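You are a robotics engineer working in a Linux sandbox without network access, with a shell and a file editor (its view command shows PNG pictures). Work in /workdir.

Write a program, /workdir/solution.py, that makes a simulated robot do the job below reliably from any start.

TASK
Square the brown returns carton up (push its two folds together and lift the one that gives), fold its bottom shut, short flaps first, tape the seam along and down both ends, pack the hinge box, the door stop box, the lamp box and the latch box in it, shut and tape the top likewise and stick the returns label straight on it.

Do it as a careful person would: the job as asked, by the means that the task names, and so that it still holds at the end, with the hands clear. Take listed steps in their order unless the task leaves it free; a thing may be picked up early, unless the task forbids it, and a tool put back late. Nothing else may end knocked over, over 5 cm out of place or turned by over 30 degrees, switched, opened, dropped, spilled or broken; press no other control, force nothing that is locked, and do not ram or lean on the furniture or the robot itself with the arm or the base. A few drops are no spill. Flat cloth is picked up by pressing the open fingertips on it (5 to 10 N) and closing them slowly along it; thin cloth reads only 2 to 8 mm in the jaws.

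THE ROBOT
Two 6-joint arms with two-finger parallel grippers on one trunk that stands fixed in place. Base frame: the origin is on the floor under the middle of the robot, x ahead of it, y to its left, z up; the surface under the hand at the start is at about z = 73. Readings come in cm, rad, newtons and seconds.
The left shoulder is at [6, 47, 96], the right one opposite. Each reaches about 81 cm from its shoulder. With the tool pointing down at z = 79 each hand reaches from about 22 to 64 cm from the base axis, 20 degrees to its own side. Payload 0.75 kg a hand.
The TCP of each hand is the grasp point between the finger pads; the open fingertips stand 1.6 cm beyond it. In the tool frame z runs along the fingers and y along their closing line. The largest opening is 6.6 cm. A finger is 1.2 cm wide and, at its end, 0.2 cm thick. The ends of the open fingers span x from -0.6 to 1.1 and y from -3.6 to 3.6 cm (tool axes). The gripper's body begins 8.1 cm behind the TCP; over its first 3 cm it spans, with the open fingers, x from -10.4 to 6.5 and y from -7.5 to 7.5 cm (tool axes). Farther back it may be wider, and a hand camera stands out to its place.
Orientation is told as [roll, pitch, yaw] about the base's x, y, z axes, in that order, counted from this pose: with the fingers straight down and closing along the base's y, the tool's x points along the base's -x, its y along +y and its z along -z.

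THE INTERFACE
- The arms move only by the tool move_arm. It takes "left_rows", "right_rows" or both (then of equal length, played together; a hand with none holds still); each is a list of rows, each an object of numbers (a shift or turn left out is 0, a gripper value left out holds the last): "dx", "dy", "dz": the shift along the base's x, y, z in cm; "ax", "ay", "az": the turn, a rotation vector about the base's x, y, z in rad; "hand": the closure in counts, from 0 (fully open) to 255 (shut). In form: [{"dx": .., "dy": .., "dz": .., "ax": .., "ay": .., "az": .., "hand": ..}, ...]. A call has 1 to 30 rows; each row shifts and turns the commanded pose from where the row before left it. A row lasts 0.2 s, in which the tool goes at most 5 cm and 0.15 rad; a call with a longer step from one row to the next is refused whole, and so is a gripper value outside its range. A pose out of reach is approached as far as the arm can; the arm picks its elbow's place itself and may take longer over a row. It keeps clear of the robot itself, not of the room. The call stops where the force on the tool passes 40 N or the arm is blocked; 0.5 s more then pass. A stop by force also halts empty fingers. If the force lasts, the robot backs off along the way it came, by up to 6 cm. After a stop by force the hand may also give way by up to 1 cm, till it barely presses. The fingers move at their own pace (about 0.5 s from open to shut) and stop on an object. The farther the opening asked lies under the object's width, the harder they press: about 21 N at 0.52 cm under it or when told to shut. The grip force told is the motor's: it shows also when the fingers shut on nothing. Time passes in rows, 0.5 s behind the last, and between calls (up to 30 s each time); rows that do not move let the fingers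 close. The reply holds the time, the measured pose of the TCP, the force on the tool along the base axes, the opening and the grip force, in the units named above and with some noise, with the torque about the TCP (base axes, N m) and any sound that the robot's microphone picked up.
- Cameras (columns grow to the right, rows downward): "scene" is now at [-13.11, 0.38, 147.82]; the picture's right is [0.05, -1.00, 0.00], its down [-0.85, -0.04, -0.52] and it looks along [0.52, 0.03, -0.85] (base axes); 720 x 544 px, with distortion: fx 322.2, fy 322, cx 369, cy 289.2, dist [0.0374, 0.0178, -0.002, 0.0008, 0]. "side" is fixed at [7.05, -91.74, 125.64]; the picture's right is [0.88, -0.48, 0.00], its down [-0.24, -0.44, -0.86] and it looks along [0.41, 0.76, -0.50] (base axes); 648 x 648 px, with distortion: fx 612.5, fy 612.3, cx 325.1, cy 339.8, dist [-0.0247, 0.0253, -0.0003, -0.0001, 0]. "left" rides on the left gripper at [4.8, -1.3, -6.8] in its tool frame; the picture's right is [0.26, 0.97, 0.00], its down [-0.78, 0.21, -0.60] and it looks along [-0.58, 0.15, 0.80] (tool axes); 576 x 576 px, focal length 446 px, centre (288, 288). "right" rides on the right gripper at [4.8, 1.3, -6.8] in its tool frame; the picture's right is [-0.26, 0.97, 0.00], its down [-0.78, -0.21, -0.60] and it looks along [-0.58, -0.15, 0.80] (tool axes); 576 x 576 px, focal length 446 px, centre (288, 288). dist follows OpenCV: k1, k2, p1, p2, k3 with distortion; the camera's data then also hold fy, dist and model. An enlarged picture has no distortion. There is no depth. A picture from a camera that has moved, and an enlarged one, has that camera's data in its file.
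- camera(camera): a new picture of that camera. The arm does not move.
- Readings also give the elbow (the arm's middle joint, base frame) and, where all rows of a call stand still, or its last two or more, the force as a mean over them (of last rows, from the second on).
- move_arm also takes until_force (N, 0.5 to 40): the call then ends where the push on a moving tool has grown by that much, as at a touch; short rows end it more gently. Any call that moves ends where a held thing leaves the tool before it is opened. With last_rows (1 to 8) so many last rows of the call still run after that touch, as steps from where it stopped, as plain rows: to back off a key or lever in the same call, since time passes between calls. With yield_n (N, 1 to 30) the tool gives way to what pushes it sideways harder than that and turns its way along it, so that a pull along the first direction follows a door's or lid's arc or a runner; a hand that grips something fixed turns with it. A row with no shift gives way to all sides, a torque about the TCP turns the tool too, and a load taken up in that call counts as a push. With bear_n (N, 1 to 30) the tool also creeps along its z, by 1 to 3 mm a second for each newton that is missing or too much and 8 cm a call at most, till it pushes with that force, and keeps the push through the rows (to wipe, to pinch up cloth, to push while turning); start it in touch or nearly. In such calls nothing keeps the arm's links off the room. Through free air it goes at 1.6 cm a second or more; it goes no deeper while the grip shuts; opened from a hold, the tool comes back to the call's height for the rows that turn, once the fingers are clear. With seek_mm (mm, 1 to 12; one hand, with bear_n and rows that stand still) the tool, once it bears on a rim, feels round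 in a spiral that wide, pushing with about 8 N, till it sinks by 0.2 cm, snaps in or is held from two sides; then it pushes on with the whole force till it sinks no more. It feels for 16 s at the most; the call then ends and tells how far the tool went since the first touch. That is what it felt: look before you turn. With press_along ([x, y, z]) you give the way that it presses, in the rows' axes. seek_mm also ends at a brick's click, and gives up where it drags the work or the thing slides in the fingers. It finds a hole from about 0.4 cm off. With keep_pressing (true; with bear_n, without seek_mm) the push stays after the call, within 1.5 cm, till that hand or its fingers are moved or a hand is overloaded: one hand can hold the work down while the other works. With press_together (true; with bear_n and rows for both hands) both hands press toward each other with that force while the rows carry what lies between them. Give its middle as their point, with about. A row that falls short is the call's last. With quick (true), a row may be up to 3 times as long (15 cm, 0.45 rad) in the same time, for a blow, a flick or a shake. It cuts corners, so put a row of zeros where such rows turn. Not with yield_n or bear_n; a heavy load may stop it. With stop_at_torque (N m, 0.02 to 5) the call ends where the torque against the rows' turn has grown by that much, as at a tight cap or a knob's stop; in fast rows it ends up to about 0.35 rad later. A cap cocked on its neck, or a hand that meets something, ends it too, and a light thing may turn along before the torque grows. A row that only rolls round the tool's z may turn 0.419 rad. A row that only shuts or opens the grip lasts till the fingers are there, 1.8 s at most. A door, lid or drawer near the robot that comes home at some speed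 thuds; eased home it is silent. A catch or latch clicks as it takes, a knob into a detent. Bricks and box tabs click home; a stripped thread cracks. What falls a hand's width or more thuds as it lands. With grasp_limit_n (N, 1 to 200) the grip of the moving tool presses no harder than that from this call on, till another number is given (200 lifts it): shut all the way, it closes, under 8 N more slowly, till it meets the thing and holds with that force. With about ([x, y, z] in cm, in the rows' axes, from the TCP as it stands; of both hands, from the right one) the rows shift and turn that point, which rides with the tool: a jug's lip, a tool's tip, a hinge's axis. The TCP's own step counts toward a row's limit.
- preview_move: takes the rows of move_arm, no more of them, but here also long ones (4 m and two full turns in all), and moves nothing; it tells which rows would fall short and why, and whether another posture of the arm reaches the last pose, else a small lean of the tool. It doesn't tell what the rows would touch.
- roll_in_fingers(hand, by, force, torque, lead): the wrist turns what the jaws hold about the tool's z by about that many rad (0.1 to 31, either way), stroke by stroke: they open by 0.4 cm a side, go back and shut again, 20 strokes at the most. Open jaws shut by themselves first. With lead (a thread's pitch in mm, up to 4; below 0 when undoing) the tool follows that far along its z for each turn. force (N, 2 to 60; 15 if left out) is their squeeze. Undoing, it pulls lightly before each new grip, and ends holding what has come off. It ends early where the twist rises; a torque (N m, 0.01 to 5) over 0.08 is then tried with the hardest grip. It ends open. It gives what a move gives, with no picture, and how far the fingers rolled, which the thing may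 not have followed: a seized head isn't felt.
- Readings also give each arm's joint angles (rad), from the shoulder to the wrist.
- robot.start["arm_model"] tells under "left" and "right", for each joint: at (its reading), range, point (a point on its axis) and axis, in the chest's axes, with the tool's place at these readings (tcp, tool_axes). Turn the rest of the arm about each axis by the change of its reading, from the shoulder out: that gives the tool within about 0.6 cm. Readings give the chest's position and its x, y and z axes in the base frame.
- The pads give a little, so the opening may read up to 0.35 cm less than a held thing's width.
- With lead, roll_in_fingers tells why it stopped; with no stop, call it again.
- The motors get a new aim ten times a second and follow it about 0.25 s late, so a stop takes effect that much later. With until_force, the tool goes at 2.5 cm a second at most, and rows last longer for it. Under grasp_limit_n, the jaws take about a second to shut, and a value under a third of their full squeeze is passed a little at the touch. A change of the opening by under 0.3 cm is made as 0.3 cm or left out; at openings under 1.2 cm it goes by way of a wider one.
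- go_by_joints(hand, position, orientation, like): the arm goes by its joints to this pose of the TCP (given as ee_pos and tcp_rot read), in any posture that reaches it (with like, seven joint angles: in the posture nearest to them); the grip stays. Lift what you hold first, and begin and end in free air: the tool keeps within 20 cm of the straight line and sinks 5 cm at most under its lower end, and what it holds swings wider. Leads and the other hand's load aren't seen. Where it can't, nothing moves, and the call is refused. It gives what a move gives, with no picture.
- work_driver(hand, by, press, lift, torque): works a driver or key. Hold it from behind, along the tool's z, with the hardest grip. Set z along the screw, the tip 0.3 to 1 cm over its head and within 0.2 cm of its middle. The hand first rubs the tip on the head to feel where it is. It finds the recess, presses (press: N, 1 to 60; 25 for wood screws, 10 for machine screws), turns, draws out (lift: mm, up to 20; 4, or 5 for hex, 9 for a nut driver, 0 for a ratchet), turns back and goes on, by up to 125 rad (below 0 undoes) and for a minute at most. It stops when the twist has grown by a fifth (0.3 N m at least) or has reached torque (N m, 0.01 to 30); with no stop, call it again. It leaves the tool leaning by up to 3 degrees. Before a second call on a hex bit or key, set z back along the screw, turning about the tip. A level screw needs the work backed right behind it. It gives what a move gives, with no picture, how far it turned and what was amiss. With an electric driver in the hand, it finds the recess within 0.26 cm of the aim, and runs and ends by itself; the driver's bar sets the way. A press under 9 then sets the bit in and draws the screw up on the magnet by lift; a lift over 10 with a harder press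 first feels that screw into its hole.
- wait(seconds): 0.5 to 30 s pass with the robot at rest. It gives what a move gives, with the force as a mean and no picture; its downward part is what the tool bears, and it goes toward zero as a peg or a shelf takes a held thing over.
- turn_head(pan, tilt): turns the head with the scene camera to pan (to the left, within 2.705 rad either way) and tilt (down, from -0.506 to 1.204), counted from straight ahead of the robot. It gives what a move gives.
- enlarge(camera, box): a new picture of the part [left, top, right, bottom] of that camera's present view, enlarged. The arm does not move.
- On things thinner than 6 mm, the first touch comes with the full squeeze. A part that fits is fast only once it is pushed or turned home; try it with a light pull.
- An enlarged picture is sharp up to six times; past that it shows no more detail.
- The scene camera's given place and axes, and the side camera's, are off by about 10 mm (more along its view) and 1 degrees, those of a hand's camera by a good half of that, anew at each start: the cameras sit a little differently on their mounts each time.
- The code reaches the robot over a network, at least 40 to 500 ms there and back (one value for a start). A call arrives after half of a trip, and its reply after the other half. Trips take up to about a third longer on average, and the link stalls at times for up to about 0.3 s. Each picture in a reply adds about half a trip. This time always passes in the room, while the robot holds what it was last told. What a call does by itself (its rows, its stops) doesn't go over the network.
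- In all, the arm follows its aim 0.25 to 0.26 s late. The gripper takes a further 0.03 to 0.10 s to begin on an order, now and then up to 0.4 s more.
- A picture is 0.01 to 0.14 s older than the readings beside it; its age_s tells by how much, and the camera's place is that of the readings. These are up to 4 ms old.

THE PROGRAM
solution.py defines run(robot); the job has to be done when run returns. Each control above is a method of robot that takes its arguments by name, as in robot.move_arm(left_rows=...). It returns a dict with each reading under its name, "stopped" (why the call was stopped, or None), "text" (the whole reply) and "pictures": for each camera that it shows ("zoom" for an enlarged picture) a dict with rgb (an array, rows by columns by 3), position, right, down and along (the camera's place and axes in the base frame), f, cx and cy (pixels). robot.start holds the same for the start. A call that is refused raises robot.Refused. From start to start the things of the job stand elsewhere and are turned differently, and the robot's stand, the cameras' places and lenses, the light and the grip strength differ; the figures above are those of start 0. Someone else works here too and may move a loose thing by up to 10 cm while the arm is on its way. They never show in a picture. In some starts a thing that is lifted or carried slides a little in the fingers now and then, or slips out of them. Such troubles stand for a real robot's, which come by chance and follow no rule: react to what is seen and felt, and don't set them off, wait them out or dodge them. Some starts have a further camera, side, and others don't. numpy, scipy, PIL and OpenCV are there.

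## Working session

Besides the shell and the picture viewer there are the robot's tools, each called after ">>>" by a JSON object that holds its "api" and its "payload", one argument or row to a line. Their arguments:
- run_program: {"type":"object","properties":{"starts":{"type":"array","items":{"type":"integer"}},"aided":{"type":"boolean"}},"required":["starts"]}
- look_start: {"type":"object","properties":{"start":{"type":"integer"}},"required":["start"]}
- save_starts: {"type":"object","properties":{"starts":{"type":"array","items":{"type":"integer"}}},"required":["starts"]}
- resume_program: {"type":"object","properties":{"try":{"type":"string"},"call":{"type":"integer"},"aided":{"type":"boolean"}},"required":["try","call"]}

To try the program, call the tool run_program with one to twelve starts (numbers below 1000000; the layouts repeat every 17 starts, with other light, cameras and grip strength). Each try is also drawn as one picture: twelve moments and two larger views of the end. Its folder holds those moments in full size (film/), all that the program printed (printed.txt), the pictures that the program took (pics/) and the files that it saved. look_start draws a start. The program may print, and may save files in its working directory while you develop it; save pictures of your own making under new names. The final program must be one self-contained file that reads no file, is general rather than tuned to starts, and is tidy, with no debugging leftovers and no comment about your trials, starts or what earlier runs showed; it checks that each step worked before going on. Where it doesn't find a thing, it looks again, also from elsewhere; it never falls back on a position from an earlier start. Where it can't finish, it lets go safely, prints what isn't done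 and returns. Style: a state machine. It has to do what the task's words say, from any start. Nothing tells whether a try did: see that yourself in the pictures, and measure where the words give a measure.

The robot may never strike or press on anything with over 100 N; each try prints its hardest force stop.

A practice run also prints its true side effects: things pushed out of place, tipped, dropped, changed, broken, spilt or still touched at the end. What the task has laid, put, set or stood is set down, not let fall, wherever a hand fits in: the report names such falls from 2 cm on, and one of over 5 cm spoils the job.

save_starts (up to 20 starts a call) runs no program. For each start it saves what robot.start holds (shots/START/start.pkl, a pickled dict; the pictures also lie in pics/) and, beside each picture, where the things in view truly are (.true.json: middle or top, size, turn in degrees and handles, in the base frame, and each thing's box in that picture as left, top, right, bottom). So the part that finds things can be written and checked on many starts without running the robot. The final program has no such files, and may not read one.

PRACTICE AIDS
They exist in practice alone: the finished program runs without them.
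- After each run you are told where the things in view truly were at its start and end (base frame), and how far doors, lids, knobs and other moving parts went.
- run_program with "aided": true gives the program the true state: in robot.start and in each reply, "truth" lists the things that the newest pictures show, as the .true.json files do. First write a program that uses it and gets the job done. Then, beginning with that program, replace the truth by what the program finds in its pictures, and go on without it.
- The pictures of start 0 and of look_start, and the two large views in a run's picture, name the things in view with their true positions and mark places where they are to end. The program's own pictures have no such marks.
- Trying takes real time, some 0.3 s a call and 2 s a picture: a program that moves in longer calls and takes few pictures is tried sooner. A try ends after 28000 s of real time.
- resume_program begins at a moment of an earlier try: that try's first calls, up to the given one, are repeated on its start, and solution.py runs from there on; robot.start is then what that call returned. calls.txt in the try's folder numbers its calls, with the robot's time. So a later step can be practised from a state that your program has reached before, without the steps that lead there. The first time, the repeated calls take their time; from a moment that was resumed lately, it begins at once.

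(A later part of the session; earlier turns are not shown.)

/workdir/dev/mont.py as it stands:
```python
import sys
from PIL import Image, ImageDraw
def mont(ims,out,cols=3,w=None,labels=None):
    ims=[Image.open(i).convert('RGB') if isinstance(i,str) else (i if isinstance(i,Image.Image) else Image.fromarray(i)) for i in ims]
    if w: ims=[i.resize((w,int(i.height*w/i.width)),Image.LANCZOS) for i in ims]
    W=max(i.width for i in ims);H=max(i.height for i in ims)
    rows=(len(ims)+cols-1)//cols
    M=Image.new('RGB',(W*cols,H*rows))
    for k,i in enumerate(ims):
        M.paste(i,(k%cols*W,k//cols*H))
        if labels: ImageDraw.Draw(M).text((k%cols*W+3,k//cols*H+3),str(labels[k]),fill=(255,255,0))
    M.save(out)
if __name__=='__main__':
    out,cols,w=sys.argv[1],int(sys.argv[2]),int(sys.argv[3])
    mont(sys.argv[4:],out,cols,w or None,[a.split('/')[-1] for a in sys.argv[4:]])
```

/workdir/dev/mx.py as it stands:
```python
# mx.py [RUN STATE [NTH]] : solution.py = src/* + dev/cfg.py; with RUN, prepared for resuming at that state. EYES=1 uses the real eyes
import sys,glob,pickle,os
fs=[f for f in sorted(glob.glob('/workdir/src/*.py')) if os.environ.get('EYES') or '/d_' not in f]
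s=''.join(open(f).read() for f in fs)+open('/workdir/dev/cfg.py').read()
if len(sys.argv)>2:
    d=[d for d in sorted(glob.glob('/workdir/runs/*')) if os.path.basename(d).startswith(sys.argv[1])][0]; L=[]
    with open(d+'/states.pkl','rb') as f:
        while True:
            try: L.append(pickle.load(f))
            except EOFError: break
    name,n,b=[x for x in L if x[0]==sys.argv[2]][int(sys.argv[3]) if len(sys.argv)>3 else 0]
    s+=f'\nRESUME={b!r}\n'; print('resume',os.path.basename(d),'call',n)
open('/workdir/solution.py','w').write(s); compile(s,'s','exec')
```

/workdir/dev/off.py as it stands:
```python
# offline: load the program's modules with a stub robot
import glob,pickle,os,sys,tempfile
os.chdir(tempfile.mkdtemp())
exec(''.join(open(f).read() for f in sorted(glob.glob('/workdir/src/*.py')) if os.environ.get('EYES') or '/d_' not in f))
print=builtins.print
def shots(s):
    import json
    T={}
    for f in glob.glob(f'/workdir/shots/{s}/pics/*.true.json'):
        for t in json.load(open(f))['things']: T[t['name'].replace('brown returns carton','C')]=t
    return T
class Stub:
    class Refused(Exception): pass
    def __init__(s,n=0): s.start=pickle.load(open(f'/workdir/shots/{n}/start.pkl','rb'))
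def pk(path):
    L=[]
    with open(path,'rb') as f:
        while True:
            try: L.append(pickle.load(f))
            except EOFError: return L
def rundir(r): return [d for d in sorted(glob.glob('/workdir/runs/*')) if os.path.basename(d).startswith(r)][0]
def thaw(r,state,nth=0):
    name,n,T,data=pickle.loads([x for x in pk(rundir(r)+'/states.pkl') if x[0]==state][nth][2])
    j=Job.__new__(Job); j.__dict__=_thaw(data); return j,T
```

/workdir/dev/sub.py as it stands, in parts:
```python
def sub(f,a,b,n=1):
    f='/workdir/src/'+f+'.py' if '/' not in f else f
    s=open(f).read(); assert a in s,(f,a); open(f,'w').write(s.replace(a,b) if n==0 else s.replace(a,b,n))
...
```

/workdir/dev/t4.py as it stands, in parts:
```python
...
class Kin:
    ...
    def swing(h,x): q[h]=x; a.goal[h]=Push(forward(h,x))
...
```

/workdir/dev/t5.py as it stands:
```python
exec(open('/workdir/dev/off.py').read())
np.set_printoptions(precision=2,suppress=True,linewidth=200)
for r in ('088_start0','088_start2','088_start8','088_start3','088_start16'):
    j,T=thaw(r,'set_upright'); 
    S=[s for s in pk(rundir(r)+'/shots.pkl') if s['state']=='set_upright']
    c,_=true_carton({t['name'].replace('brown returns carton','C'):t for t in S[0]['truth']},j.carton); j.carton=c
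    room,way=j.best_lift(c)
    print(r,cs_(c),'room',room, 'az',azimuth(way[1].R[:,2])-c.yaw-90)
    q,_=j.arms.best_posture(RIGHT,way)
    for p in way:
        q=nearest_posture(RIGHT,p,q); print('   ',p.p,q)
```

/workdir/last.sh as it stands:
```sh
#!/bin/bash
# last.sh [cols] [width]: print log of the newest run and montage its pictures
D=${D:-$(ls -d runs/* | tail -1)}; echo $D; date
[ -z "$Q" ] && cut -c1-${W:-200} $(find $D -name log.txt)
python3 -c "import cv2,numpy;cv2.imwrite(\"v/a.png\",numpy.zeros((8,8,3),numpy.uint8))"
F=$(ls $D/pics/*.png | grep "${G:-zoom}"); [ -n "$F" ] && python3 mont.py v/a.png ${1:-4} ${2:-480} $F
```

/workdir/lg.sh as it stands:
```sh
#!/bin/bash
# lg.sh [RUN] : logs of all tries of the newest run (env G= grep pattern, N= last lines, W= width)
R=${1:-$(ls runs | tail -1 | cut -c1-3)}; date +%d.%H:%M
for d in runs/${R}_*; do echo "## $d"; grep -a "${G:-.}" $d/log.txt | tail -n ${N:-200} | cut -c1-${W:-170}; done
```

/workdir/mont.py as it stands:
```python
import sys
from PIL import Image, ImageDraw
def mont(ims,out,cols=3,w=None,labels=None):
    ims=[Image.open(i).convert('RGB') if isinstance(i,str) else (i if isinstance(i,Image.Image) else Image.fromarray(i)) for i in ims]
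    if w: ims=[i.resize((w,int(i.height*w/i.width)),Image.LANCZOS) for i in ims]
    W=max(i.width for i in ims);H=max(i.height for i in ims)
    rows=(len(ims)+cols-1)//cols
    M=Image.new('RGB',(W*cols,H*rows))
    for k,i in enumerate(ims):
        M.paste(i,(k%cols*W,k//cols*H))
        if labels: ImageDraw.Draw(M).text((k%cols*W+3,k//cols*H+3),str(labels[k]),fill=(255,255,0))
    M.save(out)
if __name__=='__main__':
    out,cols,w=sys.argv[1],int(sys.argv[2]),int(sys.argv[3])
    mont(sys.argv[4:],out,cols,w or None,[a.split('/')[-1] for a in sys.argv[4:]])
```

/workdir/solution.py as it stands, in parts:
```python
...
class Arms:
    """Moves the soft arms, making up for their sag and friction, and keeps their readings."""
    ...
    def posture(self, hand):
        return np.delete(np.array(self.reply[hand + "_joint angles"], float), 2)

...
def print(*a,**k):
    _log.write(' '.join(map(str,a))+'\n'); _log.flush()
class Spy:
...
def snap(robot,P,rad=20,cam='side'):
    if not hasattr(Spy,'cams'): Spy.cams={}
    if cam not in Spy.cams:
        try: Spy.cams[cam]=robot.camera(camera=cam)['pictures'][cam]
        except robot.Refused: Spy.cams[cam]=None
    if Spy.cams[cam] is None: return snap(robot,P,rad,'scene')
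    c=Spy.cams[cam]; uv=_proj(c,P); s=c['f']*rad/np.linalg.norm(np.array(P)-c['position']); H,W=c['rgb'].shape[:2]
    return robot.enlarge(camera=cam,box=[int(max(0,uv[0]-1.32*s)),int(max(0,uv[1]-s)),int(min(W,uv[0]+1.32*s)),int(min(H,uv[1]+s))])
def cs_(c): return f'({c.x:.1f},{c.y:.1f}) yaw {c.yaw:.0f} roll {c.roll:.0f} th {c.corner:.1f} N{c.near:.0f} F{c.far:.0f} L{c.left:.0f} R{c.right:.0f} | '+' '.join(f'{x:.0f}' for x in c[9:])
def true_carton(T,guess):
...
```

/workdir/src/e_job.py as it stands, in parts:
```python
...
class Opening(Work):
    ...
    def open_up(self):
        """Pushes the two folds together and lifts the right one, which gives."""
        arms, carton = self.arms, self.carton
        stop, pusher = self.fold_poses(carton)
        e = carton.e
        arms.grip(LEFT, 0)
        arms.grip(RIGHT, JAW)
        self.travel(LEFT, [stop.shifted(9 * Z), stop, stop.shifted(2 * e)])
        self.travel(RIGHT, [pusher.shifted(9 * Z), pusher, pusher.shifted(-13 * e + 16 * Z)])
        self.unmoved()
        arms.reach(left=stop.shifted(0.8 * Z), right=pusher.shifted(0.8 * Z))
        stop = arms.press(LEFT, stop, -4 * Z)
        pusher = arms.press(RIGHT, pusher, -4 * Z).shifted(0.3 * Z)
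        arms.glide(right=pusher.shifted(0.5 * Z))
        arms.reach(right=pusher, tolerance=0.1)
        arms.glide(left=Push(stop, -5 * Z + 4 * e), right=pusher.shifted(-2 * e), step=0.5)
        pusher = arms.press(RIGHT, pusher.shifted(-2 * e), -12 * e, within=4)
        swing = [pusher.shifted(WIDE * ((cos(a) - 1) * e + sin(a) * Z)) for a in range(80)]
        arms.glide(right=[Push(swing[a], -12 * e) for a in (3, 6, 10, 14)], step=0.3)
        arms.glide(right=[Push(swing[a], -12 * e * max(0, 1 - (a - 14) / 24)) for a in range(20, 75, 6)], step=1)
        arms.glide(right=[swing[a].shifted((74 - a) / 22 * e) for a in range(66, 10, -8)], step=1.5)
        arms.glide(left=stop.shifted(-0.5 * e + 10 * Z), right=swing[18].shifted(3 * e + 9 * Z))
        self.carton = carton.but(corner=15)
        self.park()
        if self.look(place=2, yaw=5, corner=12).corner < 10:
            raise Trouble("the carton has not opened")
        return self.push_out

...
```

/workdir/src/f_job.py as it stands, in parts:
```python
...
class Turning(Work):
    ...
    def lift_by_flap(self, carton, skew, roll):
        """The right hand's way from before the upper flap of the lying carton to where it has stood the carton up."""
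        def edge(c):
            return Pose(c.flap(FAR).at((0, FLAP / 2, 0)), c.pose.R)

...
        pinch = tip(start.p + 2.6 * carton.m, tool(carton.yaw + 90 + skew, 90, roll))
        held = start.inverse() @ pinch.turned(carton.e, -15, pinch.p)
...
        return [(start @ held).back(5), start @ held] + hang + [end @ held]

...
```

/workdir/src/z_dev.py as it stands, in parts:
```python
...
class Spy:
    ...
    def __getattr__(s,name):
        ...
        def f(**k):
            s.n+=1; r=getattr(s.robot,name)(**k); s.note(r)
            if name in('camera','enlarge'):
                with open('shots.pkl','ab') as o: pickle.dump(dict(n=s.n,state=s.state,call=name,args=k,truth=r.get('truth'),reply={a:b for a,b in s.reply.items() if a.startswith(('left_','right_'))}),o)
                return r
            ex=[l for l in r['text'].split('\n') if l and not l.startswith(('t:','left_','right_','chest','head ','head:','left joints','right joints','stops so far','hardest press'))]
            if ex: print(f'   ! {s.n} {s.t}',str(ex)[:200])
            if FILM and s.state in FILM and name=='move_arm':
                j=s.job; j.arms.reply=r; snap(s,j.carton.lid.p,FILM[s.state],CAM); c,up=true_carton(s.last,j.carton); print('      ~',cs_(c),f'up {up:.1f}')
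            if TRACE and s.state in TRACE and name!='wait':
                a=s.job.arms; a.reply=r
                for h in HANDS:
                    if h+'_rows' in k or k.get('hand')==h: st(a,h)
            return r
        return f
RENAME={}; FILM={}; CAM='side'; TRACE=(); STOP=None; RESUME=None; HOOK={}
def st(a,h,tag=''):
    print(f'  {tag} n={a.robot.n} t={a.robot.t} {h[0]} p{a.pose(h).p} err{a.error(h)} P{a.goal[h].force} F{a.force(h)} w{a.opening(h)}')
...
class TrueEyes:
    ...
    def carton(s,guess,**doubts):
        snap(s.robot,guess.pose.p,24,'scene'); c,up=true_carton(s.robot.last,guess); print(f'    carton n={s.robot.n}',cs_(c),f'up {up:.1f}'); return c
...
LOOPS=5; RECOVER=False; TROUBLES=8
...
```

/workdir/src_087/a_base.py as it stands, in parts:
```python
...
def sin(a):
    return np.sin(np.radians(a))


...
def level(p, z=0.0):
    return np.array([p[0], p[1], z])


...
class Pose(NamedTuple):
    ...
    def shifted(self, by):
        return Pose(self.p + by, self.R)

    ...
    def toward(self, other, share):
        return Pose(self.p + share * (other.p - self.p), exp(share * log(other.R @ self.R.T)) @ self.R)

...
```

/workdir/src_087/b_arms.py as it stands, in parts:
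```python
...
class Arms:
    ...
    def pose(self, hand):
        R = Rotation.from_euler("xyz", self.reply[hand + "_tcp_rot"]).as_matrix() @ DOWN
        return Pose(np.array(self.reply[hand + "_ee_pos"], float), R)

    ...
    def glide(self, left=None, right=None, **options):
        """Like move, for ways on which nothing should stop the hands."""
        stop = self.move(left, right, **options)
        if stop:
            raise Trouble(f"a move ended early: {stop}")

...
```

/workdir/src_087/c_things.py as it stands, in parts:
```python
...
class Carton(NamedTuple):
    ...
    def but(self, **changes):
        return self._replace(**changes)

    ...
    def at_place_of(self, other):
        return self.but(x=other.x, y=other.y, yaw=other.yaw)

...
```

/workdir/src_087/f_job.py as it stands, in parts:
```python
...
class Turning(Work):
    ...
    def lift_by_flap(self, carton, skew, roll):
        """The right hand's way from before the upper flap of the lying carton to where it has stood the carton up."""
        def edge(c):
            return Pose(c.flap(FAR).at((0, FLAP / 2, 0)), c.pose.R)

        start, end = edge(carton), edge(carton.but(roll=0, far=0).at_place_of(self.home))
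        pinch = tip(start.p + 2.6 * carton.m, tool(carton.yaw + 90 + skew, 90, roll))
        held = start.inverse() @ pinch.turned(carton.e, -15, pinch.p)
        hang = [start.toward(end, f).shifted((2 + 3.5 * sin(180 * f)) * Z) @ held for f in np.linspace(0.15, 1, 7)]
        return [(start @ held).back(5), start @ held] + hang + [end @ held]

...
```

```bash
cd /workdir; cat dev/sub.py; python3 - <<'E'
exec(open('dev/sub.py').read())
sub('src/f_job.py','''        start, end = edge(carton), edge(carton.but(roll=0, far=0).at_place_of(self.home))
''','''        stood = carton.but(roll=0, far=0).at_place_of(self.home)
        start, end = edge(carton), edge(stood)
''')
sub('src/f_job.py','''        hang = [start.toward(end, f).shifted((2 + 3.5 * sin(180 * f)) * Z) @ held for f in np.linspace(0.15, 1, 7)]
''','''        turning = [(start.toward(end, f), edge(carton.toward(stood, f)).p[2]) for f in np.linspace(0.15, 1, 7)]
        hang = [Pose(level(pose.p, height + 2.8), pose.R) @ held for pose, height in turning]
''')
E
python3 dev/t5.py | grep -A10 'start8\|start0'; for s in 1 11; do echo "## $s"; sed -n '1,/== pinch_far/p' runs/088_start$s/log.txt | cut -c1-170 | head -48; done
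```

```text
def sub(f,a,b,n=1):
    f='/workdir/src/'+f+'.py' if '/' not in f else f
    s=open(f).read(); assert a in s,(f,a); open(f,'w').write(s.replace(a,b) if n==0 else s.replace(a,b,n))
def cut(f,a,b,new):
    "replace from the start of a up to the start of b"
    f='/workdir/src/'+f+'.py' if '/' not in f else f
    s=open(f).read(); i=s.index(a); j=s.index(b,i+1) if b else len(s); open(f,'w').write(s[:i]+new+s[j:])
088_start0 (46.4,-21.3) yaw -90 roll 90 th 87.9 N1 F0 L-1 R1 | 90 90 90 90 room 2.6312542811188275 az -15.504089833653097
    [ 29.3  -19.94  91.83] [ 1.43  0.36  2.21 -1.33  1.43  0.92]
    [ 33.97 -21.22  90.58] [ 1.28  0.39  2.22 -1.46  1.34  0.95]
    [ 35.86 -21.44  96.95] [ 1.18  0.12  2.15 -1.3   1.17  0.41]
    [ 37.59 -21.68  99.26] [ 1.07  0.04  2.03 -1.06  1.09 -0.05]
    [ 39.27 -21.94 100.42] [ 0.96  0.05  1.88 -0.79  1.1  -0.48]
    [ 40.92 -22.22 100.4 ] [ 0.85  0.12  1.71 -0.57  1.2  -0.84]
    [ 42.53 -22.52  99.21] [ 0.77  0.24  1.53 -0.41  1.34 -1.12]
    [ 44.13 -22.85  96.88] [ 0.7   0.4   1.35 -0.3   1.49 -1.34]
    [ 45.72 -23.19  93.52] [ 0.64  0.6   1.15 -0.24  1.67 -1.53]
    [ 45.72 -23.19  90.72] [ 0.64  0.62  1.21 -0.24  1.59 -1.51]
--
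088_start8 (44.9,-12.7) yaw -98 roll 90 th 91.1 N0 F0 L-1 R1 | 90 90 90 90 room 1.8945300745415787 az -15.504089833653083
    [28.16 -8.58 91.77] [ 1.48  0.66  1.6  -1.18  1.64  0.68]
    [ 32.61 -10.48  90.52] [ 1.37  0.66  1.67 -1.25  1.54  0.71]
    [ 34.68 -11.01  96.9 ] [ 1.3   0.44  1.66 -1.13  1.43  0.3 ]
    [ 36.57 -11.53  99.22] [ 1.21  0.36  1.58 -0.96  1.36 -0.06]
    [ 38.41 -12.07 100.39] [ 1.11  0.35  1.47 -0.77  1.36 -0.41]
    [ 40.21 -12.64 100.39] [ 1.01  0.39  1.32 -0.58  1.43 -0.73]
    [ 41.97 -13.23  99.21] [ 0.92  0.49  1.15 -0.42  1.55 -1.01]
    [ 43.72 -13.85  96.88] [ 0.84  0.65  0.94 -0.3   1.71 -1.25]
    [ 45.46 -14.49  93.52] [ 0.77  0.87  0.64 -0.22  1.92 -1.46]
    [ 45.46 -14.49  90.72] [ 0.77  0.87  0.74 -0.21  1.83 -1.43]
## 1
== survey n=0 t=0.0
    carton n=41 (37.4,-22.0) yaw -93 roll 90 th 2.0 N0 F0 L0 R-0 | 0 0 0 -0 up 0.0
== drag_flat n=41 t=39.9
    carton n=42 (37.4,-22.0) yaw -93 roll 90 th 2.0 N0 F0 L0 R-0 | 0 0 0 -0 up 0.0
    carton n=45 (37.5,-22.0) yaw -93 roll 90 th 2.0 N0 F0 L0 R-0 | 0 0 0 -0 up 0.0
== drag_flat n=51 t=57.2
    carton n=52 (38.5,-26.4) yaw -88 roll 90 th 2.0 N0 F0 L0 R-0 | 0 0 0 -0 up 0.0
    carton n=55 (38.5,-26.4) yaw -88 roll 90 th 2.0 N0 F0 L0 R-0 | 0 0 0 -0 up 0.0
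== drag_flat n=61 t=69.8
    carton n=62 (37.3,-28.0) yaw -89 roll 90 th 2.0 N0 F0 L0 R-0 | 0 0 0 -0 up 0.0
== open_up n=62 t=69.8
    carton n=69 (37.3,-28.0) yaw -89 roll 90 th 2.0 N0 F0 L0 R-0 | 0 0 0 -0 up 0.0
   ! 83 101.8 ['stopped in row 17 (right hand): the arm was blocked (hand on something outside); the commanded pose is now the measured one']
open_up: a move ended early: stopped in row 17 (right hand): the arm was blocked (hand on something outside); the commanded pose is now the measured one
== recover n=83 t=101.8
    carton n=97 (38.3,-27.5) yaw -87 roll 90 th 2.0 N0 F0 L0 R0 | 0 0 0 -0 up 0.0
== drag_flat n=97 t=115.3
    carton n=98 (38.3,-27.5) yaw -87 roll 90 th 2.0 N0 F0 L0 R0 | 0 0 0 -0 up 0.0
== open_up n=98 t=115.3
    carton n=105 (38.3,-27.5) yaw -87 roll 90 th 2.0 N0 F0 L0 R0 | 0 0 0 -0 up 0.0
   ! 120 151.6 ['stopped in row 18 (right hand): the arm was blocked (hand on something outside); the commanded pose is now the measured one']
open_up: a move ended early: stopped in row 18 (right hand): the arm was blocked (hand on something outside); the commanded pose is now the measured one
== recover n=120 t=151.6
    carton n=134 (39.2,-27.2) yaw -85 roll 90 th 2.0 N0 F0 L0 R-0 | 0 0 0 0 up 0.0
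== drag_flat n=134 t=165.0
    carton n=135 (39.2,-27.2) yaw -85 roll 90 th 2.0 N0 F0 L0 R-0 | 0 0 0 0 up 0.0
== open_up n=135 t=165.0
    carton n=142 (39.3,-27.2) yaw -85 roll 90 th 2.0 N0 F0 L0 R-0 | 0 0 0 0 up 0.0
    carton n=163 (38.6,-26.8) yaw -88 roll 90 th 14.2 N0 F0 L0 R-0 | 0 0 0 0 up -0.0
== push_out n=163 t=213.6
    carton n=169 (44.5,-27.3) yaw -91 roll 90 th 12.5 N0 F0 L0 R-0 | 0 0 0 0 up -0.0
== push_out n=169 t=224.9
== stand_up n=169 t=224.9
    carton n=173 (44.5,-27.3) yaw -91 roll 90 th 12.5 N0 F0 L0 R-0 | 0 0 0 0 up -0.0
    carton n=179 (38.3,-20.5) yaw -59 roll -7 th 21.5 N0 F1 L0 R-0 | 1 -0 0 0 up 0.1
    carton n=181 (37.6,-20.9) yaw -59 roll -4 th 21.9 N0 F0 L0 R-0 | 1 -0 0 0 up 0.1
== pinch_far_flap n=182 t=249.4
## 11
== survey n=0 t=0.0
    carton n=42 (44.7,-33.6) yaw -65 roll 90 th 2.0 N0 F0 L0 R-0 | 0 0 0 0 up 0.0
== drag_flat n=42 t=35.5
    carton n=43 (44.7,-33.6) yaw -65 roll 90 th 2.0 N0 F0 L0 R-0 | 0 0 0 0 up 0.0
    carton n=46 (44.7,-33.6) yaw -65 roll 90 th 2.0 N0 F0 L0 R-0 | 0 0 0 -0 up 0.0
== drag_flat n=54 t=50.4
    carton n=55 (45.0,-31.6) yaw -64 roll 90 th 2.0 N0 F0 L0 R-0 | 0 0 0 -0 up 0.0
    carton n=58 (45.1,-31.6) yaw -64 roll 90 th 2.0 N0 F0 L0 R-0 | 0 0 0 -0 up 0.0
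== drag_flat n=64 t=61.7
    carton n=65 (45.3,-29.8) yaw -63 roll 90 th 2.0 N0 F0 L0 R-0 | 0 0 0 -0 up 0.0
== open_up n=65 t=61.7
    carton n=72 (45.3,-29.8) yaw -64 roll 90 th 2.0 N0 F0 L0 R-0 | 0 0 0 -0 up 0.0
   ! 87 93.1 ['stopped in row 20 (right hand): the arm was blocked (hand on something outside); the commanded pose is now the measured one']
open_up: a move ended early: stopped in row 20 (right hand): the arm was blocked (hand on something outside); the commanded pose is now the measured one
== recover n=87 t=93.1
    carton n=101 (43.4,-29.1) yaw -65 roll 90 th 2.0 N0 F0 L0 R0 | 0 -0 0 0 up 0.0
== drag_flat n=101 t=105.7
    carton n=102 (43.4,-29.1) yaw -65 roll 90 th 2.0 N0 F0 L0 R0 | 0 -0 0 0 up 0.0
== open_up n=102 t=105.7
    carton n=109 (43.5,-29.1) yaw -65 roll 90 th 2.0 N0 F0 L0 R0 | 0 -0 0 0 up 0.0
    carton n=131 (42.6,-27.3) yaw -66 roll 90 th 14.0 N0 F0 L0 R-0 | 0 -0 0 0 up -0.0
== push_out n=131 t=148.0
    carton n=137 (44.8,-26.5) yaw -66 roll 90 th 12.9 N0 F0 L0 R-0 | 0 -0 0 0 up -0.0
== push_out n=137 t=157.1
== stand_up n=137 t=157.1
    carton n=141 (44.8,-26.5) yaw -66 roll 90 th 12.9 N0 F0 L0 R-0 | 0 -0 0 0 up -0.0
   ! 145 169.1 ["right hand out of reach, approached as far as the arm can: row 3 (row 3: the arm can't take that pose from this posture; short by 1.3 cm and 0.017 rad)"]
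stand_up: a move ended early: out of reach
== recover n=145 t=169.1
    carton n=157 (47.8,-25.1) yaw -66 roll 90 th 13.5 N1 F-1 L0 R0 | 0 -0 0 0 up -0.0
== push_out n=157 t=173.8
== stand_up n=157 t=173.8
    carton n=161 (47.9,-25.1) yaw -66 roll 90 th 13.5 N1 F-1 L-0 R0 | 0 -0 0 0 up -0.0
stand_up: the right arm can't reach [ 41. -28.  91.]
== recover n=164 t=184.9
    carton n=177 (47.5,-26.4) yaw -63 roll 90 th 4.4 N1 F-1 L-1 R1 | 0 -0 0 0 up 0.0
== drag_flat n=177 t=195.0
    carton n=178 (47.5,-26.4) yaw -63 roll 90 th 4.4 N1 F-1 L-1 R1 | 0 -0 0 0 up 0.0
    carton n=181 (47.5,-26.4) yaw -63 roll 90 th 4.4 N1 F-1 L-1 R1 | 1 -1 0 1 up -0.0
== drag_flat n=187 t=208.0
    carton n=188 (45.4,-28.4) yaw -64 roll 90 th 2.0 N1 F-1 L-1 R1 | 0 -0 0 0 up 0.0
== open_up n=188 t=208.0
    carton n=195 (45.4,-28.4) yaw -65 roll 90 th 2.0 N1 F-1 L-1 R1 | 0 -0 -1 1 up 0.0
    carton n=218 (44.1,-26.8) yaw -64 roll 90 th 5.4 N1 F-1 L-1 R1 | 0 -0 0 0 up 0.0
open_up: the carton has not opened
== recover n=218 t=250.3
    carton n=227 (44.1,-26.8) yaw -64 roll 90 th 5.4 N1 F-1 L-1 R1 | 0 -0 0 0 up 0.0
== drag_flat n=227 t=250.3
```

```bash
cd /workdir; awk '$1+0>=69 && $1+0<=84' runs/088_start1/calls.txt | tr '\n' ';'; cat > dev/cfg.py <<'E'
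STOP=lambda n,j: n in('recover','push_out')
TRACE=('open_up',); FILM={'open_up':26}; CAM='side'; LOOPS=14; RECOVER=True
E
python3 dev/mx.py 088_start1 open_up; ls runs | grep 088_start1
```

```text
69 79.8 s enlarge;70 81.9 s move_arm;71 82.8 s move_arm;72 83.8 s move_arm;73 85.0 s move_arm;74 86.1 s move_arm;75 87.1 s move_arm;76 88.1 s move_arm;77 89.0 s move_arm;78 90.0 s move_arm;79 91.6 s move_arm;80 92.9 s move_arm;81 94.0 s move_arm;82 97.6 s move_arm;83 101.8 s move_arm;84 108.5 s move_arm;resume 088_start1 call 62
088_start1
088_start11
088_start16
```

>>> {"api": "resume_program", "payload": {
  "try": "088_start1",
  "call": 62,
  "aided": true
}}

```text
start 1: the program ran to its end; ended at 124 s after 48 calls; force stops 0; side effects: none; picture: runs/089_start1/film.png
truly, at the start (base frame, cm): brown returns carton middle [37.9, -13.5, 73.2], turned -93.0 degrees; hinge box middle [38.2, 7.6, 74.9], turned 83.0 degrees; brown returns carton inside top [33.5, -13.2, 81.8], turned -93.0 degrees; door stop box middle [39.4, 17.7, 75.4], turned 83.0 degrees; lamp box middle [30.4, 8.5, 76.3], turned 83.0 degrees; latch box middle [31.4, 18.7, 75.1], turned 83.0 degrees; returns label middle [50.9, 8.3, 80.5], turned -104.0 degrees; spares tray middle [34.8, 13.2, 73.6], turned 83.0 degrees; brown returns carton back wall middle [37.0, -30.4, 74.2], turned to 178.0 degrees (shut 90.0, open 0.0); brown returns carton back top flap middle [46.4, -30.9, 74.2], turned to 0.0 degrees (shut 90.0, open 0.0); brown returns carton right wall middle [36.8, -34.0, 73.5], turned to 2.0 degrees (shut 90.0, open 0.0); brown returns carton back bottom flap middle [27.6, -29.9, 74.2], turned to 0.0 degrees (shut 90.0, open 0.0); brown returns carton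 left wall middle [38.1, -10.0, 73.9], turned to 2.0 degrees (shut 90.0, open 0.0); brown returns carton front top flap middle [47.3, -14.0, 73.2], turned to 0.0 degrees (shut 90.0, open 0.0); brown returns carton right top flap middle [45.8, -34.4, 73.5], turned to -0.0 degrees (shut 90.0, open 0.0); brown returns carton left top flap middle [47.1, -10.4, 73.9], turned to 0.0 degrees (shut 90.0, open 0.0)
truly, at the end (base frame, cm): brown returns carton middle [37.4, -19.1, 73.2], turned -90.0 degrees; hinge box middle [38.2, 7.6, 74.9], turned 83.0 degrees; brown returns carton inside top [32.9, -19.1, 81.9], turned -90.0 degrees; door stop box middle [39.4, 17.7, 75.4], turned 83.0 degrees; lamp box middle [30.4, 8.5, 76.3], turned 83.0 degrees; latch box middle [31.4, 18.7, 75.1], turned 83.0 degrees; returns label middle [50.9, 8.3, 80.5], turned -104.0 degrees; brown returns carton back bottom flap middle [28.1, -35.4, 78.4], turned to 0.0 degrees (shut 90.0, open 0.0); brown returns carton right bottom flap middle [28.5, -39.4, 75.6], turned to -0.0 degrees (shut 90.0, open 0.0); brown returns carton back wall middle [37.5, -35.4, 78.4], turned to 163.4 degrees (shut 90.0, open 0.0); brown returns carton right wall middle [37.5, -39.3, 75.6], turned to 16.6 degrees (shut 90.0, open 0.0); blue tape gun middle [44.2, -57.8, 75.9], turned 3.0 degrees; brown returns carton right top flap middle [46.5, -39.3, 75.6], turned to -0.0 degrees (shut 90.0, open 0.0); brown returns carton back top flap middle [46.8, -35.3, 78.4], turned to 0.0 degrees (shut 90.0, open 0.0); brown returns carton front bottom flap middle [28.0, -19.2, 73.2], turned to -0.0 degrees (shut 90.0, open 0.0)
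truly, parts that move: brown returns carton back wall turns from 90 (shut) to 0 (open) degrees: 178 at the start, 106.9 to 178 on the way, 163.4 at the end; brown returns carton back top flap turns from 90 (shut) to 0 (open) degrees: 0 at the start, 0 to 0 on the way, 0 at the end; brown returns carton right wall turns from 90 (shut) to 0 (open) degrees: 2 at the start, 2 to 73.1 on the way, 16.6 at the end; brown returns carton back bottom flap turns from 90 (shut) to 0 (open) degrees: 0 at the start, 0 to 0 on the way, 0 at the end; brown returns carton left wall turns from 90 (shut) to 0 (open) degrees: 2 at the start, 2 to 73.1 on the way, 16.6 at the end; brown returns carton front top flap turns from 90 (shut) to 0 (open) degrees: 0 at the start, 0 to 0 on the way, 0 at the end; brown returns carton right top flap turns from 90 (shut) to 0 (open) degrees: -0 at the start, -0 to -0 on the way, -0 at the end; brown returns carton left top flap turns from 90 (shut) to 0 (open) degrees: 0 at the start, 0 to 0 on the way, -0 at the end
```

```bash
cd /workdir; ./last.sh 4 400 | cut -c1-150
```

```text
runs/089_start1
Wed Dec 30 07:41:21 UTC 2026
== open_up n=62 t=70.1
      ~ (37.3,-28.0) yaw -89 roll 90 th 2.0 N0 F0 L0 R-0 | 0 0 0 -0 up 0.0
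   n=65 t=71.2 l p[ 26.8  49.9 100.9] err[0.2 0.1 0.1] P[0. 0. 0.] F[ 2.3 -0.3 -0.5] w0.0
      ~ (37.3,-28.0) yaw -89 roll 90 th 2.0 N0 F0 L0 R-0 | 0 0 0 -0 up 0.0
   n=67 t=73.5 r p[ 26.9 -53.8 101. ] err[ 0.1 -0.2 -0. ] P[0. 0. 0.] F[0.7 1.7 0.6] w6.59
   n=68 t=75.7 l p[43.8 27.1 98.2] err[-16.8  22.9   2.8] P[0. 0. 0.] F[-5.3  2.2 -2.1] w0.0
   n=69 t=77.4 l p[34.4 -6.1 83.5] err[ 9.5 33.2 14.7] P[0. 0. 0.] F[-4.5  6.6  1.6] w0.0
   n=70 t=79.0 r p[ 32.7 -52.6  93.3] err[-5.7 -1.4  7.7] P[0. 0. 0.] F[-3.4 -0.6 -0.7] w6.59
   n=71 t=80.6 r p[ 35.5 -50.3  83.7] err[-2.8 -2.3  9.6] P[0. 0. 0.] F[-4.3  0.5  1.7] w6.59
    carton n=73 (37.3,-28.0) yaw -89 roll 90 th 2.0 N0 F0 L0 R-0 | 0 0 0 -0 up 0.0
      ~ (37.3,-28.0) yaw -89 roll 90 th 2.0 N0 F0 L0 R-0 | 0 0 0 -0 up 0.0
   n=75 t=83.2 l p[34.5 -6.1 75.5] err[ 0.3  0.3 -0.3] P[0. 0. 0.] F[-2.9  3.7  2.7] w0.0
   n=75 t=83.2 r p[ 35.6 -50.3  75.7] err[ 0.  -0.  -0.1] P[0. 0. 0.] F[ 2.2 -0.9  1.4] w6.59
      ~ (37.3,-28.0) yaw -89 roll 90 th 2.0 N0 F0 L0 R-0 | 0 0 0 -0 up 0.0
   n=77 t=84.7 l p[34.6 -6.2 75.4] err[ 0.2  0.3 -0.2] P[0. 0. 0.] F[-2.1  0.8  3.1] w0.0
      ~ (37.3,-28.0) yaw -89 roll 90 th 2.0 N0 F0 L0 R-0 | 0 0 0 -0 up 0.0
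   n=79 t=86.1 l p[35.  -6.1 75.3] err[-0.2  0.2 -0.1] P[0. 0. 0.] F[ 0.3 -0.7  2.9] w0.0
      ~ (37.3,-28.0) yaw -89 roll 90 th 2.0 N0 F0 L0 R-0 | 0 0 0 -0 up 0.0
   n=81 t=87.8 l p[34.8 -5.8 74.4] err[ 0.  -0.1  0. ] P[-0. -0. -4.] F[-5.1  8.3 12.1] w0.0
      ~ (37.3,-28.0) yaw -89 roll 90 th 2.0 N0 F0 L0 R-0 | 0 0 0 -0 up 0.0
   n=83 t=89.4 r p[ 35.5 -50.2  74.7] err[ 0.1 -0.1  0.1] P[-0. -0. -4.] F[ 1.1 -1.1  2.3] w6.59
      ~ (37.3,-28.0) yaw -89 roll 90 th 2.0 N0 F0 L0 R-0 | 0 0 0 -0 up 0.0
   n=85 t=90.8 r p[ 35.5 -50.2  75.5] err[ 0.2 -0.2  0. ] P[0. 0. 0.] F[ 2.7 -0.7 -4.6] w6.59
      ~ (37.3,-28.0) yaw -89 roll 90 th 2.0 N0 F0 L0 R-0 | 0 0 0 -0 up 0.0
   n=87 t=92.3 r p[ 35.5 -50.2  74.9] err[ 0.2 -0.1  0.1] P[0. 0. 0.] F[-1.2 -1.   2.1] w6.59
      ~ (37.3,-28.0) yaw -89 roll 90 th 2.0 N0 F0 L0 R-0 | 0 0 0 -0 up 0.0
   n=89 t=93.7 r p[ 35.3 -50.2  74.9] err[ 0.3 -0.2  0.1] P[0. 0. 0.] F[-4.1  0.8  2.3] w6.59
      ~ (37.3,-28.0) yaw -89 roll 90 th 2.0 N0 F0 L0 R-0 | 0 0 0 -0 up 0.0
   n=91 t=95.2 r p[ 35.5 -50.2  75. ] err[ 0.1 -0.1  0. ] P[0. 0. 0.] F[-4.9  1.8  2. ] w6.59
      ~ (37.5,-27.5) yaw -89 roll 90 th 2.0 N0 F0 L0 R-0 | 0 0 0 -0 up 0.0
   n=93 t=97.2 l p[34.8 -5.8 74.4] err[ 0. -0. -0.] P[ 0.1 -4.  -5. ] F[-3.6  9.  12.6] w0.0
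   n=93 t=97.2 r p[ 36.2 -48.9  75.2] err[-0.5  0.5 -0.2] P[0. 0. 0.] F[ 4.7 -4.5 -5.3] w6.59
      ~ (37.5,-27.5) yaw -89 roll 90 th 2.0 N0 F0 L0 R-0 | 0 0 0 -0 up 0.0
   n=95 t=99.1 r p[ 36.  -48.9  75.2] err[-0.4  0.6 -0.2] P[-0.2 12.  -0. ] F[  3.3 -12.9  -4.4] w6.59
      ~ (37.3,-27.5) yaw -90 roll 90 th 2.0 N0 F0 L0 R-0 | 0 0 0 -0 up 0.0
   n=97 t=100.7 r p[ 35.9 -48.8  75.2] err[-0.2 -0.1 -0.2] P[-0.2 12.  -0. ] F[-3.3 -6.7 -1.7] w6.59
      ~ (37.4,-27.2) yaw -90 roll 90 th 15.1 N0 F0 L0 R-0 | 0 0 0 -0 up 0.1
   n=99 t=104.9 r p[ 35.9 -48.4  79.2] err[-0.2  0.1 -0.1] P[-0.2 12.  -0. ] F[  0.9 -11.1  -4.3] w6.59
      ~ (37.4,-21.5) yaw -90 roll 89 th 73.1 N0 F0 L0 R-0 | 0 0 0 -0 up 0.4
   n=101 t=110.2 r p[ 35.9 -37.3  91.6] err[-0.5  0.8 -0.2] P[-0.  0. -0.] F[-0.9 -1.8 -3.2] w6.59
      ~ (37.4,-27.3) yaw -90 roll 90 th 16.6 N-0 F0 L-0 R-0 | 0 0 -0 -0 up -0.0
   n=103 t=114.2 r p[ 36.2 -50.6  80.4] err[-0.5  0.1 -0.1] P[0. 0. 0.] F[1.8 1.2 2.7] w6.59
      ~ (37.4,-27.3) yaw -90 roll 90 th 16.6 N-0 F0 L-0 R-0 | 0 0 -0 -0 up -0.0
   n=105 t=116.7 l p[35.1 -4.8 84. ] err[-0.3 -0.5  0.4] P[0. 0. 0.] F[ 0.7 -1.1 -4.7] w0.0
   n=105 t=116.7 r p[ 36.2 -51.3  89.4] err[-0.5  0.3 -0.1] P[0. 0. 0.] F[-0.1  0.3 -5.1] w6.59
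   n=106 t=118.9 l p[43.6 27.6 98.2] err[ -8.8 -32.9 -13.8] P[0. 0. 0.] F[ 5.2 -2.2 -0.9] w0.0
   n=107 t=120.5 l p[ 27.  50. 101.] err[ 16.7 -22.4  -2.8] P[0. 0. 0.] F[3.  0.4 1.8] w0.0
   n=108 t=122.1 r p[ 32.2 -53.1  96.1] err[ 3.4  2.1 -6.9] P[0. 0. 0.] F[ 5.4 -0.7  0.7] w6.59
   n=109 t=123.7 r p[ 26.9 -54.  101. ] err[ 5.3  0.8 -4.9] P[0. 0. 0.] F[4.9 0.3 0.4] w6.59
    carton n=110 (37.4,-27.3) yaw -90 roll 90 th 16.6 N-0 F0 L0 R-0 | 0 0 0 -0 up -0.0
== push_out n=110 t=123.7
```

```bash
cd /workdir; python3 - <<'E'
exec(open('dev/sub.py').read())
sub('src/e_job.py','''for a in range(20, 75, 6)], step=1)
''','''for a in range(20, 45, 6)], step=1)
        arms.glide(right=swing[50:75:6], step=1)
''')
s=open('src/z_dev.py').read()
s=s.replace("if h+'_rows' in k or k.get('hand')==h: st(a,h)","if (BOTH or h+'_rows' in k) and name=='move_arm': st(a,h)").replace("RENAME={};","BOTH=False; RENAME={};")
open('src/z_dev.py','w').write(s)
E
cat > dev/cfg.py <<'E'
STOP=lambda n,j: n in('recover','push_out')
TRACE=('open_up',); BOTH=True; LOOPS=14; RECOVER=True
E
python3 dev/mx.py 088_start1 open_up
```

```text
resume 088_start1 call 62
```

>>> {"api": "resume_program", "payload": {
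  "try": "088_start1",
  "call": 62,
  "aided": true
}}

```text
start 1: the program ran to its end; ended at 117 s after 31 calls; force stops 0; side effects: none; picture: runs/090_start1/film.png
truly, at the start (base frame, cm): brown returns carton middle [37.9, -13.5, 73.2], turned -93.0 degrees; hinge box middle [38.2, 7.6, 74.9], turned 83.0 degrees; brown returns carton inside top [33.5, -13.2, 81.8], turned -93.0 degrees; door stop box middle [39.4, 17.7, 75.4], turned 83.0 degrees; lamp box middle [30.4, 8.5, 76.3], turned 83.0 degrees; latch box middle [31.4, 18.7, 75.1], turned 83.0 degrees; returns label middle [50.9, 8.3, 80.5], turned -104.0 degrees; spares tray middle [34.8, 13.2, 73.6], turned 83.0 degrees; brown returns carton back wall middle [37.0, -30.4, 74.2], turned to 178.0 degrees (shut 90.0, open 0.0); brown returns carton back top flap middle [46.4, -30.9, 74.2], turned to 0.0 degrees (shut 90.0, open 0.0); brown returns carton right wall middle [36.8, -34.0, 73.5], turned to 2.0 degrees (shut 90.0, open 0.0); brown returns carton back bottom flap middle [27.6, -29.9, 74.2], turned to 0.0 degrees (shut 90.0, open 0.0); brown returns carton left wall middle [38.1, -10.0, 73.9], turned to 2.0 degrees (shut 90.0, open 0.0); brown returns carton front top flap middle [47.3, -14.0, 73.2], turned to 0.0 degrees (shut 90.0, open 0.0); brown returns carton right top flap middle [45.8, -34.4, 73.5], turned to -0.0 degrees (shut 90.0, open 0.0); brown returns carton left top flap middle [47.1, -10.4, 73.9], turned to 0.0 degrees (shut 90.0, open 0.0)
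truly, at the end (base frame, cm): brown returns carton middle [37.3, -19.1, 73.2], turned -89.0 degrees; hinge box middle [38.2, 7.6, 74.9], turned 83.0 degrees; brown returns carton inside top [32.9, -19.2, 81.9], turned -89.0 degrees; door stop box middle [39.4, 17.7, 75.4], turned 83.0 degrees; lamp box middle [30.4, 8.5, 76.3], turned 83.0 degrees; latch box middle [31.4, 18.7, 75.1], turned 83.0 degrees; returns label middle [50.9, 8.3, 80.5], turned -104.0 degrees; brown returns carton back bottom flap middle [28.1, -35.6, 78.2], turned to 0.0 degrees (shut 90.0, open 0.0); brown returns carton right bottom flap middle [28.6, -39.4, 75.5], turned to -0.0 degrees (shut 90.0, open 0.0); brown returns carton back wall middle [37.5, -35.5, 78.2], turned to 164.1 degrees (shut 90.0, open 0.0); brown returns carton right wall middle [37.5, -39.4, 75.5], turned to 15.9 degrees (shut 90.0, open 0.0); blue tape gun middle [44.2, -57.8, 75.9], turned 3.0 degrees; brown returns carton right top flap middle [46.5, -39.3, 75.5], turned to -0.0 degrees (shut 90.0, open 0.0); brown returns carton back top flap middle [46.9, -35.4, 78.2], turned to 0.0 degrees (shut 90.0, open 0.0); brown returns carton front bottom flap middle [28.0, -19.2, 73.2], turned to -0.0 degrees (shut 90.0, open 0.0)
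truly, parts that move: brown returns carton back wall turns from 90 (shut) to 0 (open) degrees: 178 at the start, 106.6 to 178 on the way, 164.1 at the end; brown returns carton back top flap turns from 90 (shut) to 0 (open) degrees: 0 at the start, 0 to 0 on the way, 0 at the end; brown returns carton right wall turns from 90 (shut) to 0 (open) degrees: 2 at the start, 2 to 73.4 on the way, 15.9 at the end; brown returns carton back bottom flap turns from 90 (shut) to 0 (open) degrees: 0 at the start, 0 to 0 on the way, 0 at the end; brown returns carton left wall turns from 90 (shut) to 0 (open) degrees: 2 at the start, 2 to 73.4 on the way, 15.9 at the end; brown returns carton front top flap turns from 90 (shut) to 0 (open) degrees: 0 at the start, 0 to 0 on the way, 0 at the end; brown returns carton right top flap turns from 90 (shut) to 0 (open) degrees: -0 at the start, -0 to -0 on the way, -0 at the end; brown returns carton left top flap turns from 90 (shut) to 0 (open) degrees: 0 at the start, 0 to 0 on the way, 0 at the end
```

```bash
cd /workdir; N=22 ./lg.sh
```

```text
30.07:46
## runs/090_start1
   n=79 t=90.0 l p[34.9 -5.8 74.4] err[-0. -0.  0.] P[-0. -0. -4.] F[-5.7  7.8 11.7] w0.0
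   n=79 t=90.0 r p[ 35.3 -50.2  74.8] err[ 0.3 -0.2  0.1] P[0. 0. 0.] F[-4.1  0.2  1.1] w6.59
   n=80 t=91.0 l p[34.9 -5.8 74.4] err[-0. -0.  0.] P[-0. -0. -4.] F[-6.   8.2 11.8] w0.0
   n=80 t=91.0 r p[ 35.7 -50.3  75. ] err[-0.  -0.1 -0. ] P[0. 0. 0.] F[-4.1  1.3  2.2] w6.59
   n=81 t=92.5 l p[34.9 -5.9 74.4] err[-0.1  0.  -0. ] P[ 0.1 -4.  -5. ] F[-1.8  5.3 10.5] w0.0
   n=81 t=92.5 r p[ 36.2 -49.   75.1] err[-0.6  0.6 -0.2] P[0. 0. 0.] F[ 4.6 -4.5 -5.3] w6.59
   n=82 t=93.9 l p[35.  -5.9 74.4] err[-0.1  0.   0. ] P[ 0.1 -4.  -5. ] F[-1.4  7.  10.2] w0.0
   n=82 t=93.9 r p[ 36.1 -49.   75.2] err[-0.4  0.6 -0.2] P[-0.2 12.  -0. ] F[  4.5 -15.8  -4.5] w6.59
   n=83 t=95.1 l p[35.  -5.9 74.4] err[-0.2  0.   0. ] P[ 0.1 -4.  -5. ] F[-0.7  4.2  9.5] w0.0
   n=83 t=95.1 r p[ 35.9 -48.9  75.2] err[-0.3 -0.1 -0.2] P[-0.2 12.  -0. ] F[-3.3 -6.7 -2.1] w6.59
   n=84 t=98.7 l p[35.  -5.9 74.4] err[-0.2  0.   0. ] P[ 0.1 -4.  -5. ] F[-1.9  5.8  9.6] w0.0
   n=84 t=98.7 r p[ 35.9 -48.4  79.2] err[-0.2  0.1 -0.2] P[-0.2 12.  -0. ] F[-1.5 -9.9 -3.8] w6.59
   n=85 t=101.4 l p[35.  -5.9 74.4] err[-0.2  0.   0. ] P[ 0.1 -4.  -5. ] F[-1.5  5.6  8.9] w0.0
   n=85 t=101.4 r p[ 36.2 -45.1  87. ] err[-0.7  1.  -0.2] P[-0.  0. -0.] F[-1.  -4.5 -3.2] w6.59
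   n=86 t=104.2 l p[35.  -5.9 74.4] err[-0.2  0.   0. ] P[ 0.1 -4.  -5. ] F[-1.   6.6 10. ] w0.0
   n=86 t=104.2 r p[ 36.  -37.3  91.4] err[-0.6  0.8 -0.1] P[0. 0. 0.] F[ 1.  -2.5 -3.9] w6.59
   n=87 t=107.8 l p[35.  -5.9 74.4] err[-0.2  0.   0. ] P[ 0.1 -4.  -5. ] F[-2.8  6.5  9.8] w0.0
   n=87 t=107.8 r p[ 36.2 -50.9  80.3] err[-0.6  0.3 -0.1] P[0. 0. 0.] F[1.1 0.9 2.6] w6.59
   n=88 t=109.8 l p[35.2 -5.  84. ] err[-0.4 -0.4  0.4] P[0. 0. 0.] F[ 0.1 -0.5 -3.9] w0.0
   n=88 t=109.8 r p[ 36.2 -51.3  89.5] err[-0.5  0.3 -0.3] P[0. 0. 0.] F[-0.3  0.3 -3.9] w6.59
    carton n=93 (37.4,-27.3) yaw -89 roll 90 th 15.9 N-0 F0 L0 R-0 | 0 0 0 -0 up -0.0
== push_out n=93 t=116.3
```

```bash
cd /workdir; cat > dev/peek.py <<'E'
def run(robot):
    r=Spy(robot); a=Arms(r)
    snap(r,PEEK,26,'side'); snap(r,PEEK,26,'scene'); r.camera(camera='right')
    print(cs_(true_carton(r.last,GUESS)[0]))
    for h in HANDS: st(a,h); print(a.posture(h).round(2).tolist())
E
python3 dev/mx.py; cat dev/peek.py >> solution.py; echo "PEEK=(37,-28,80); GUESS=Carton(37,-28,-90,**FLAT)" >> solution.py
```

```text
(no output)
```

>>> {"api": "resume_program", "payload": {
  "try": "088_start1",
  "call": 83,
  "aided": true
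}}

```text
start 1: the program ran to its end; ended at 104 s after 5 calls; force stops 0; side effects: returns carton right bottom is still touched; returns carton left is still touched; picture: runs/091_start1/film.png
truly, at the start (base frame, cm): brown returns carton middle [37.9, -13.5, 73.2], turned -93.0 degrees; hinge box middle [38.2, 7.6, 74.9], turned 83.0 degrees; brown returns carton inside top [33.5, -13.2, 81.8], turned -93.0 degrees; door stop box middle [39.4, 17.7, 75.4], turned 83.0 degrees; lamp box middle [30.4, 8.5, 76.3], turned 83.0 degrees; latch box middle [31.4, 18.7, 75.1], turned 83.0 degrees; returns label middle [50.9, 8.3, 80.5], turned -104.0 degrees; spares tray middle [34.8, 13.2, 73.6], turned 83.0 degrees; brown returns carton back wall middle [37.0, -30.4, 74.2], turned to 178.0 degrees (shut 90.0, open 0.0); brown returns carton back top flap middle [46.4, -30.9, 74.2], turned to 0.0 degrees (shut 90.0, open 0.0); brown returns carton right wall middle [36.8, -34.0, 73.5], turned to 2.0 degrees (shut 90.0, open 0.0); brown returns carton back bottom flap middle [27.6, -29.9, 74.2], turned to 0.0 degrees (shut 90.0, open 0.0); brown returns carton left wall middle [38.1, -10.0, 73.9], turned to 2.0 degrees (shut 90.0, open 0.0); brown returns carton front top flap middle [47.3, -14.0, 73.2], turned to 0.0 degrees (shut 90.0, open 0.0); brown returns carton right top flap middle [45.8, -34.4, 73.5], turned to -0.0 degrees (shut 90.0, open 0.0); brown returns carton left top flap middle [47.1, -10.4, 73.9], turned to 0.0 degrees (shut 90.0, open 0.0)
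truly, at the end (base frame, cm): brown returns carton middle [37.8, -18.1, 77.8], turned -87.0 degrees; hinge box middle [38.2, 7.6, 74.9], turned 83.0 degrees; brown returns carton inside top [33.2, -14.9, 85.9], turned -87.0 degrees; door stop box middle [39.4, 17.7, 75.4], turned 83.0 degrees; lamp box middle [30.4, 8.5, 76.3], turned 83.0 degrees; latch box middle [31.4, 18.7, 75.1], turned 83.0 degrees; returns label middle [50.9, 8.3, 80.5], turned -104.0 degrees; brown returns carton left wall middle [37.6, -14.6, 77.1], turned to 2.0 degrees (shut 90.0, open 0.0); brown returns carton right wall middle [38.6, -36.9, 86.1], turned to 2.0 degrees (shut 90.0, open 0.0); brown returns carton left bottom flap middle [28.6, -15.0, 77.2], turned to 0.0 degrees (shut 90.0, open 0.0); brown returns carton right bottom flap middle [29.7, -37.2, 86.1], turned to -0.0 degrees (shut 90.0, open 0.0); brown returns carton back wall middle [38.5, -33.3, 85.3], turned to 178.0 degrees (shut 90.0, open 0.0); brown returns carton front bottom flap middle [28.4, -18.5, 77.9], turned to 0.0 degrees (shut 90.0, open 0.0); brown returns carton left top flap middle [46.6, -14.2, 77.1], turned to 0.0 degrees (shut 90.0, open 0.0); brown returns carton right top flap middle [47.6, -36.4, 86.0], turned to -0.0 degrees (shut 90.0, open 0.0); brown returns carton back bottom flap middle [29.1, -33.8, 85.4], turned to 0.0 degrees (shut 90.0, open 0.0)
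truly, parts that move: brown returns carton back wall turns from 90 (shut) to 0 (open) degrees: 178 at the start, 178 to 178 on the way, 178 at the end; brown returns carton back top flap turns from 90 (shut) to 0 (open) degrees: 0 at the start, 0 to 0 on the way, 0 at the end; brown returns carton right wall turns from 90 (shut) to 0 (open) degrees: 2 at the start, 2 to 2 on the way, 2 at the end; brown returns carton back bottom flap turns from 90 (shut) to 0 (open) degrees: 0 at the start, 0 to 0 on the way, 0 at the end; brown returns carton left wall turns from 90 (shut) to 0 (open) degrees: 2 at the start, 2 to 2 on the way, 2 at the end; brown returns carton front top flap turns from 90 (shut) to 0 (open) degrees: 0 at the start, 0 to 0 on the way, 0 at the end; brown returns carton right top flap turns from 90 (shut) to 0 (open) degrees: -0 at the start, -0 to -0 on the way, -0 at the end; brown returns carton left top flap turns from 90 (shut) to 0 (open) degrees: 0 at the start, 0 to 0 on the way, 0 at the end
```

```bash
cd /workdir; G='zoom\|right' ./last.sh 3 520 | cut -c1-150
```

```text
runs/091_start1
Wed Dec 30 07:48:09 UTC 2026
(38.1,-25.7) yaw -87 roll 90 th 2.0 N0 F0 L0 R-0 | 0 0 0 -0
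   n=5 t=101.8 l p[35.  -6.  74.4] err[0. 0. 0.] P[0. 0. 0.] F[ 0.5 -0.9 -0.2] w0.0
[1.01, 0.91, 1.3, 0.38, 0.5, -2.24]
   n=5 t=101.8 r p[ 37. -46.  91.] err[0. 0. 0.] P[0. 0. 0.] F[ 2.3 -0.3  1.6] w6.59
[-0.01, -0.06, 2.17, 0.09, 0.98, 1.55]
```

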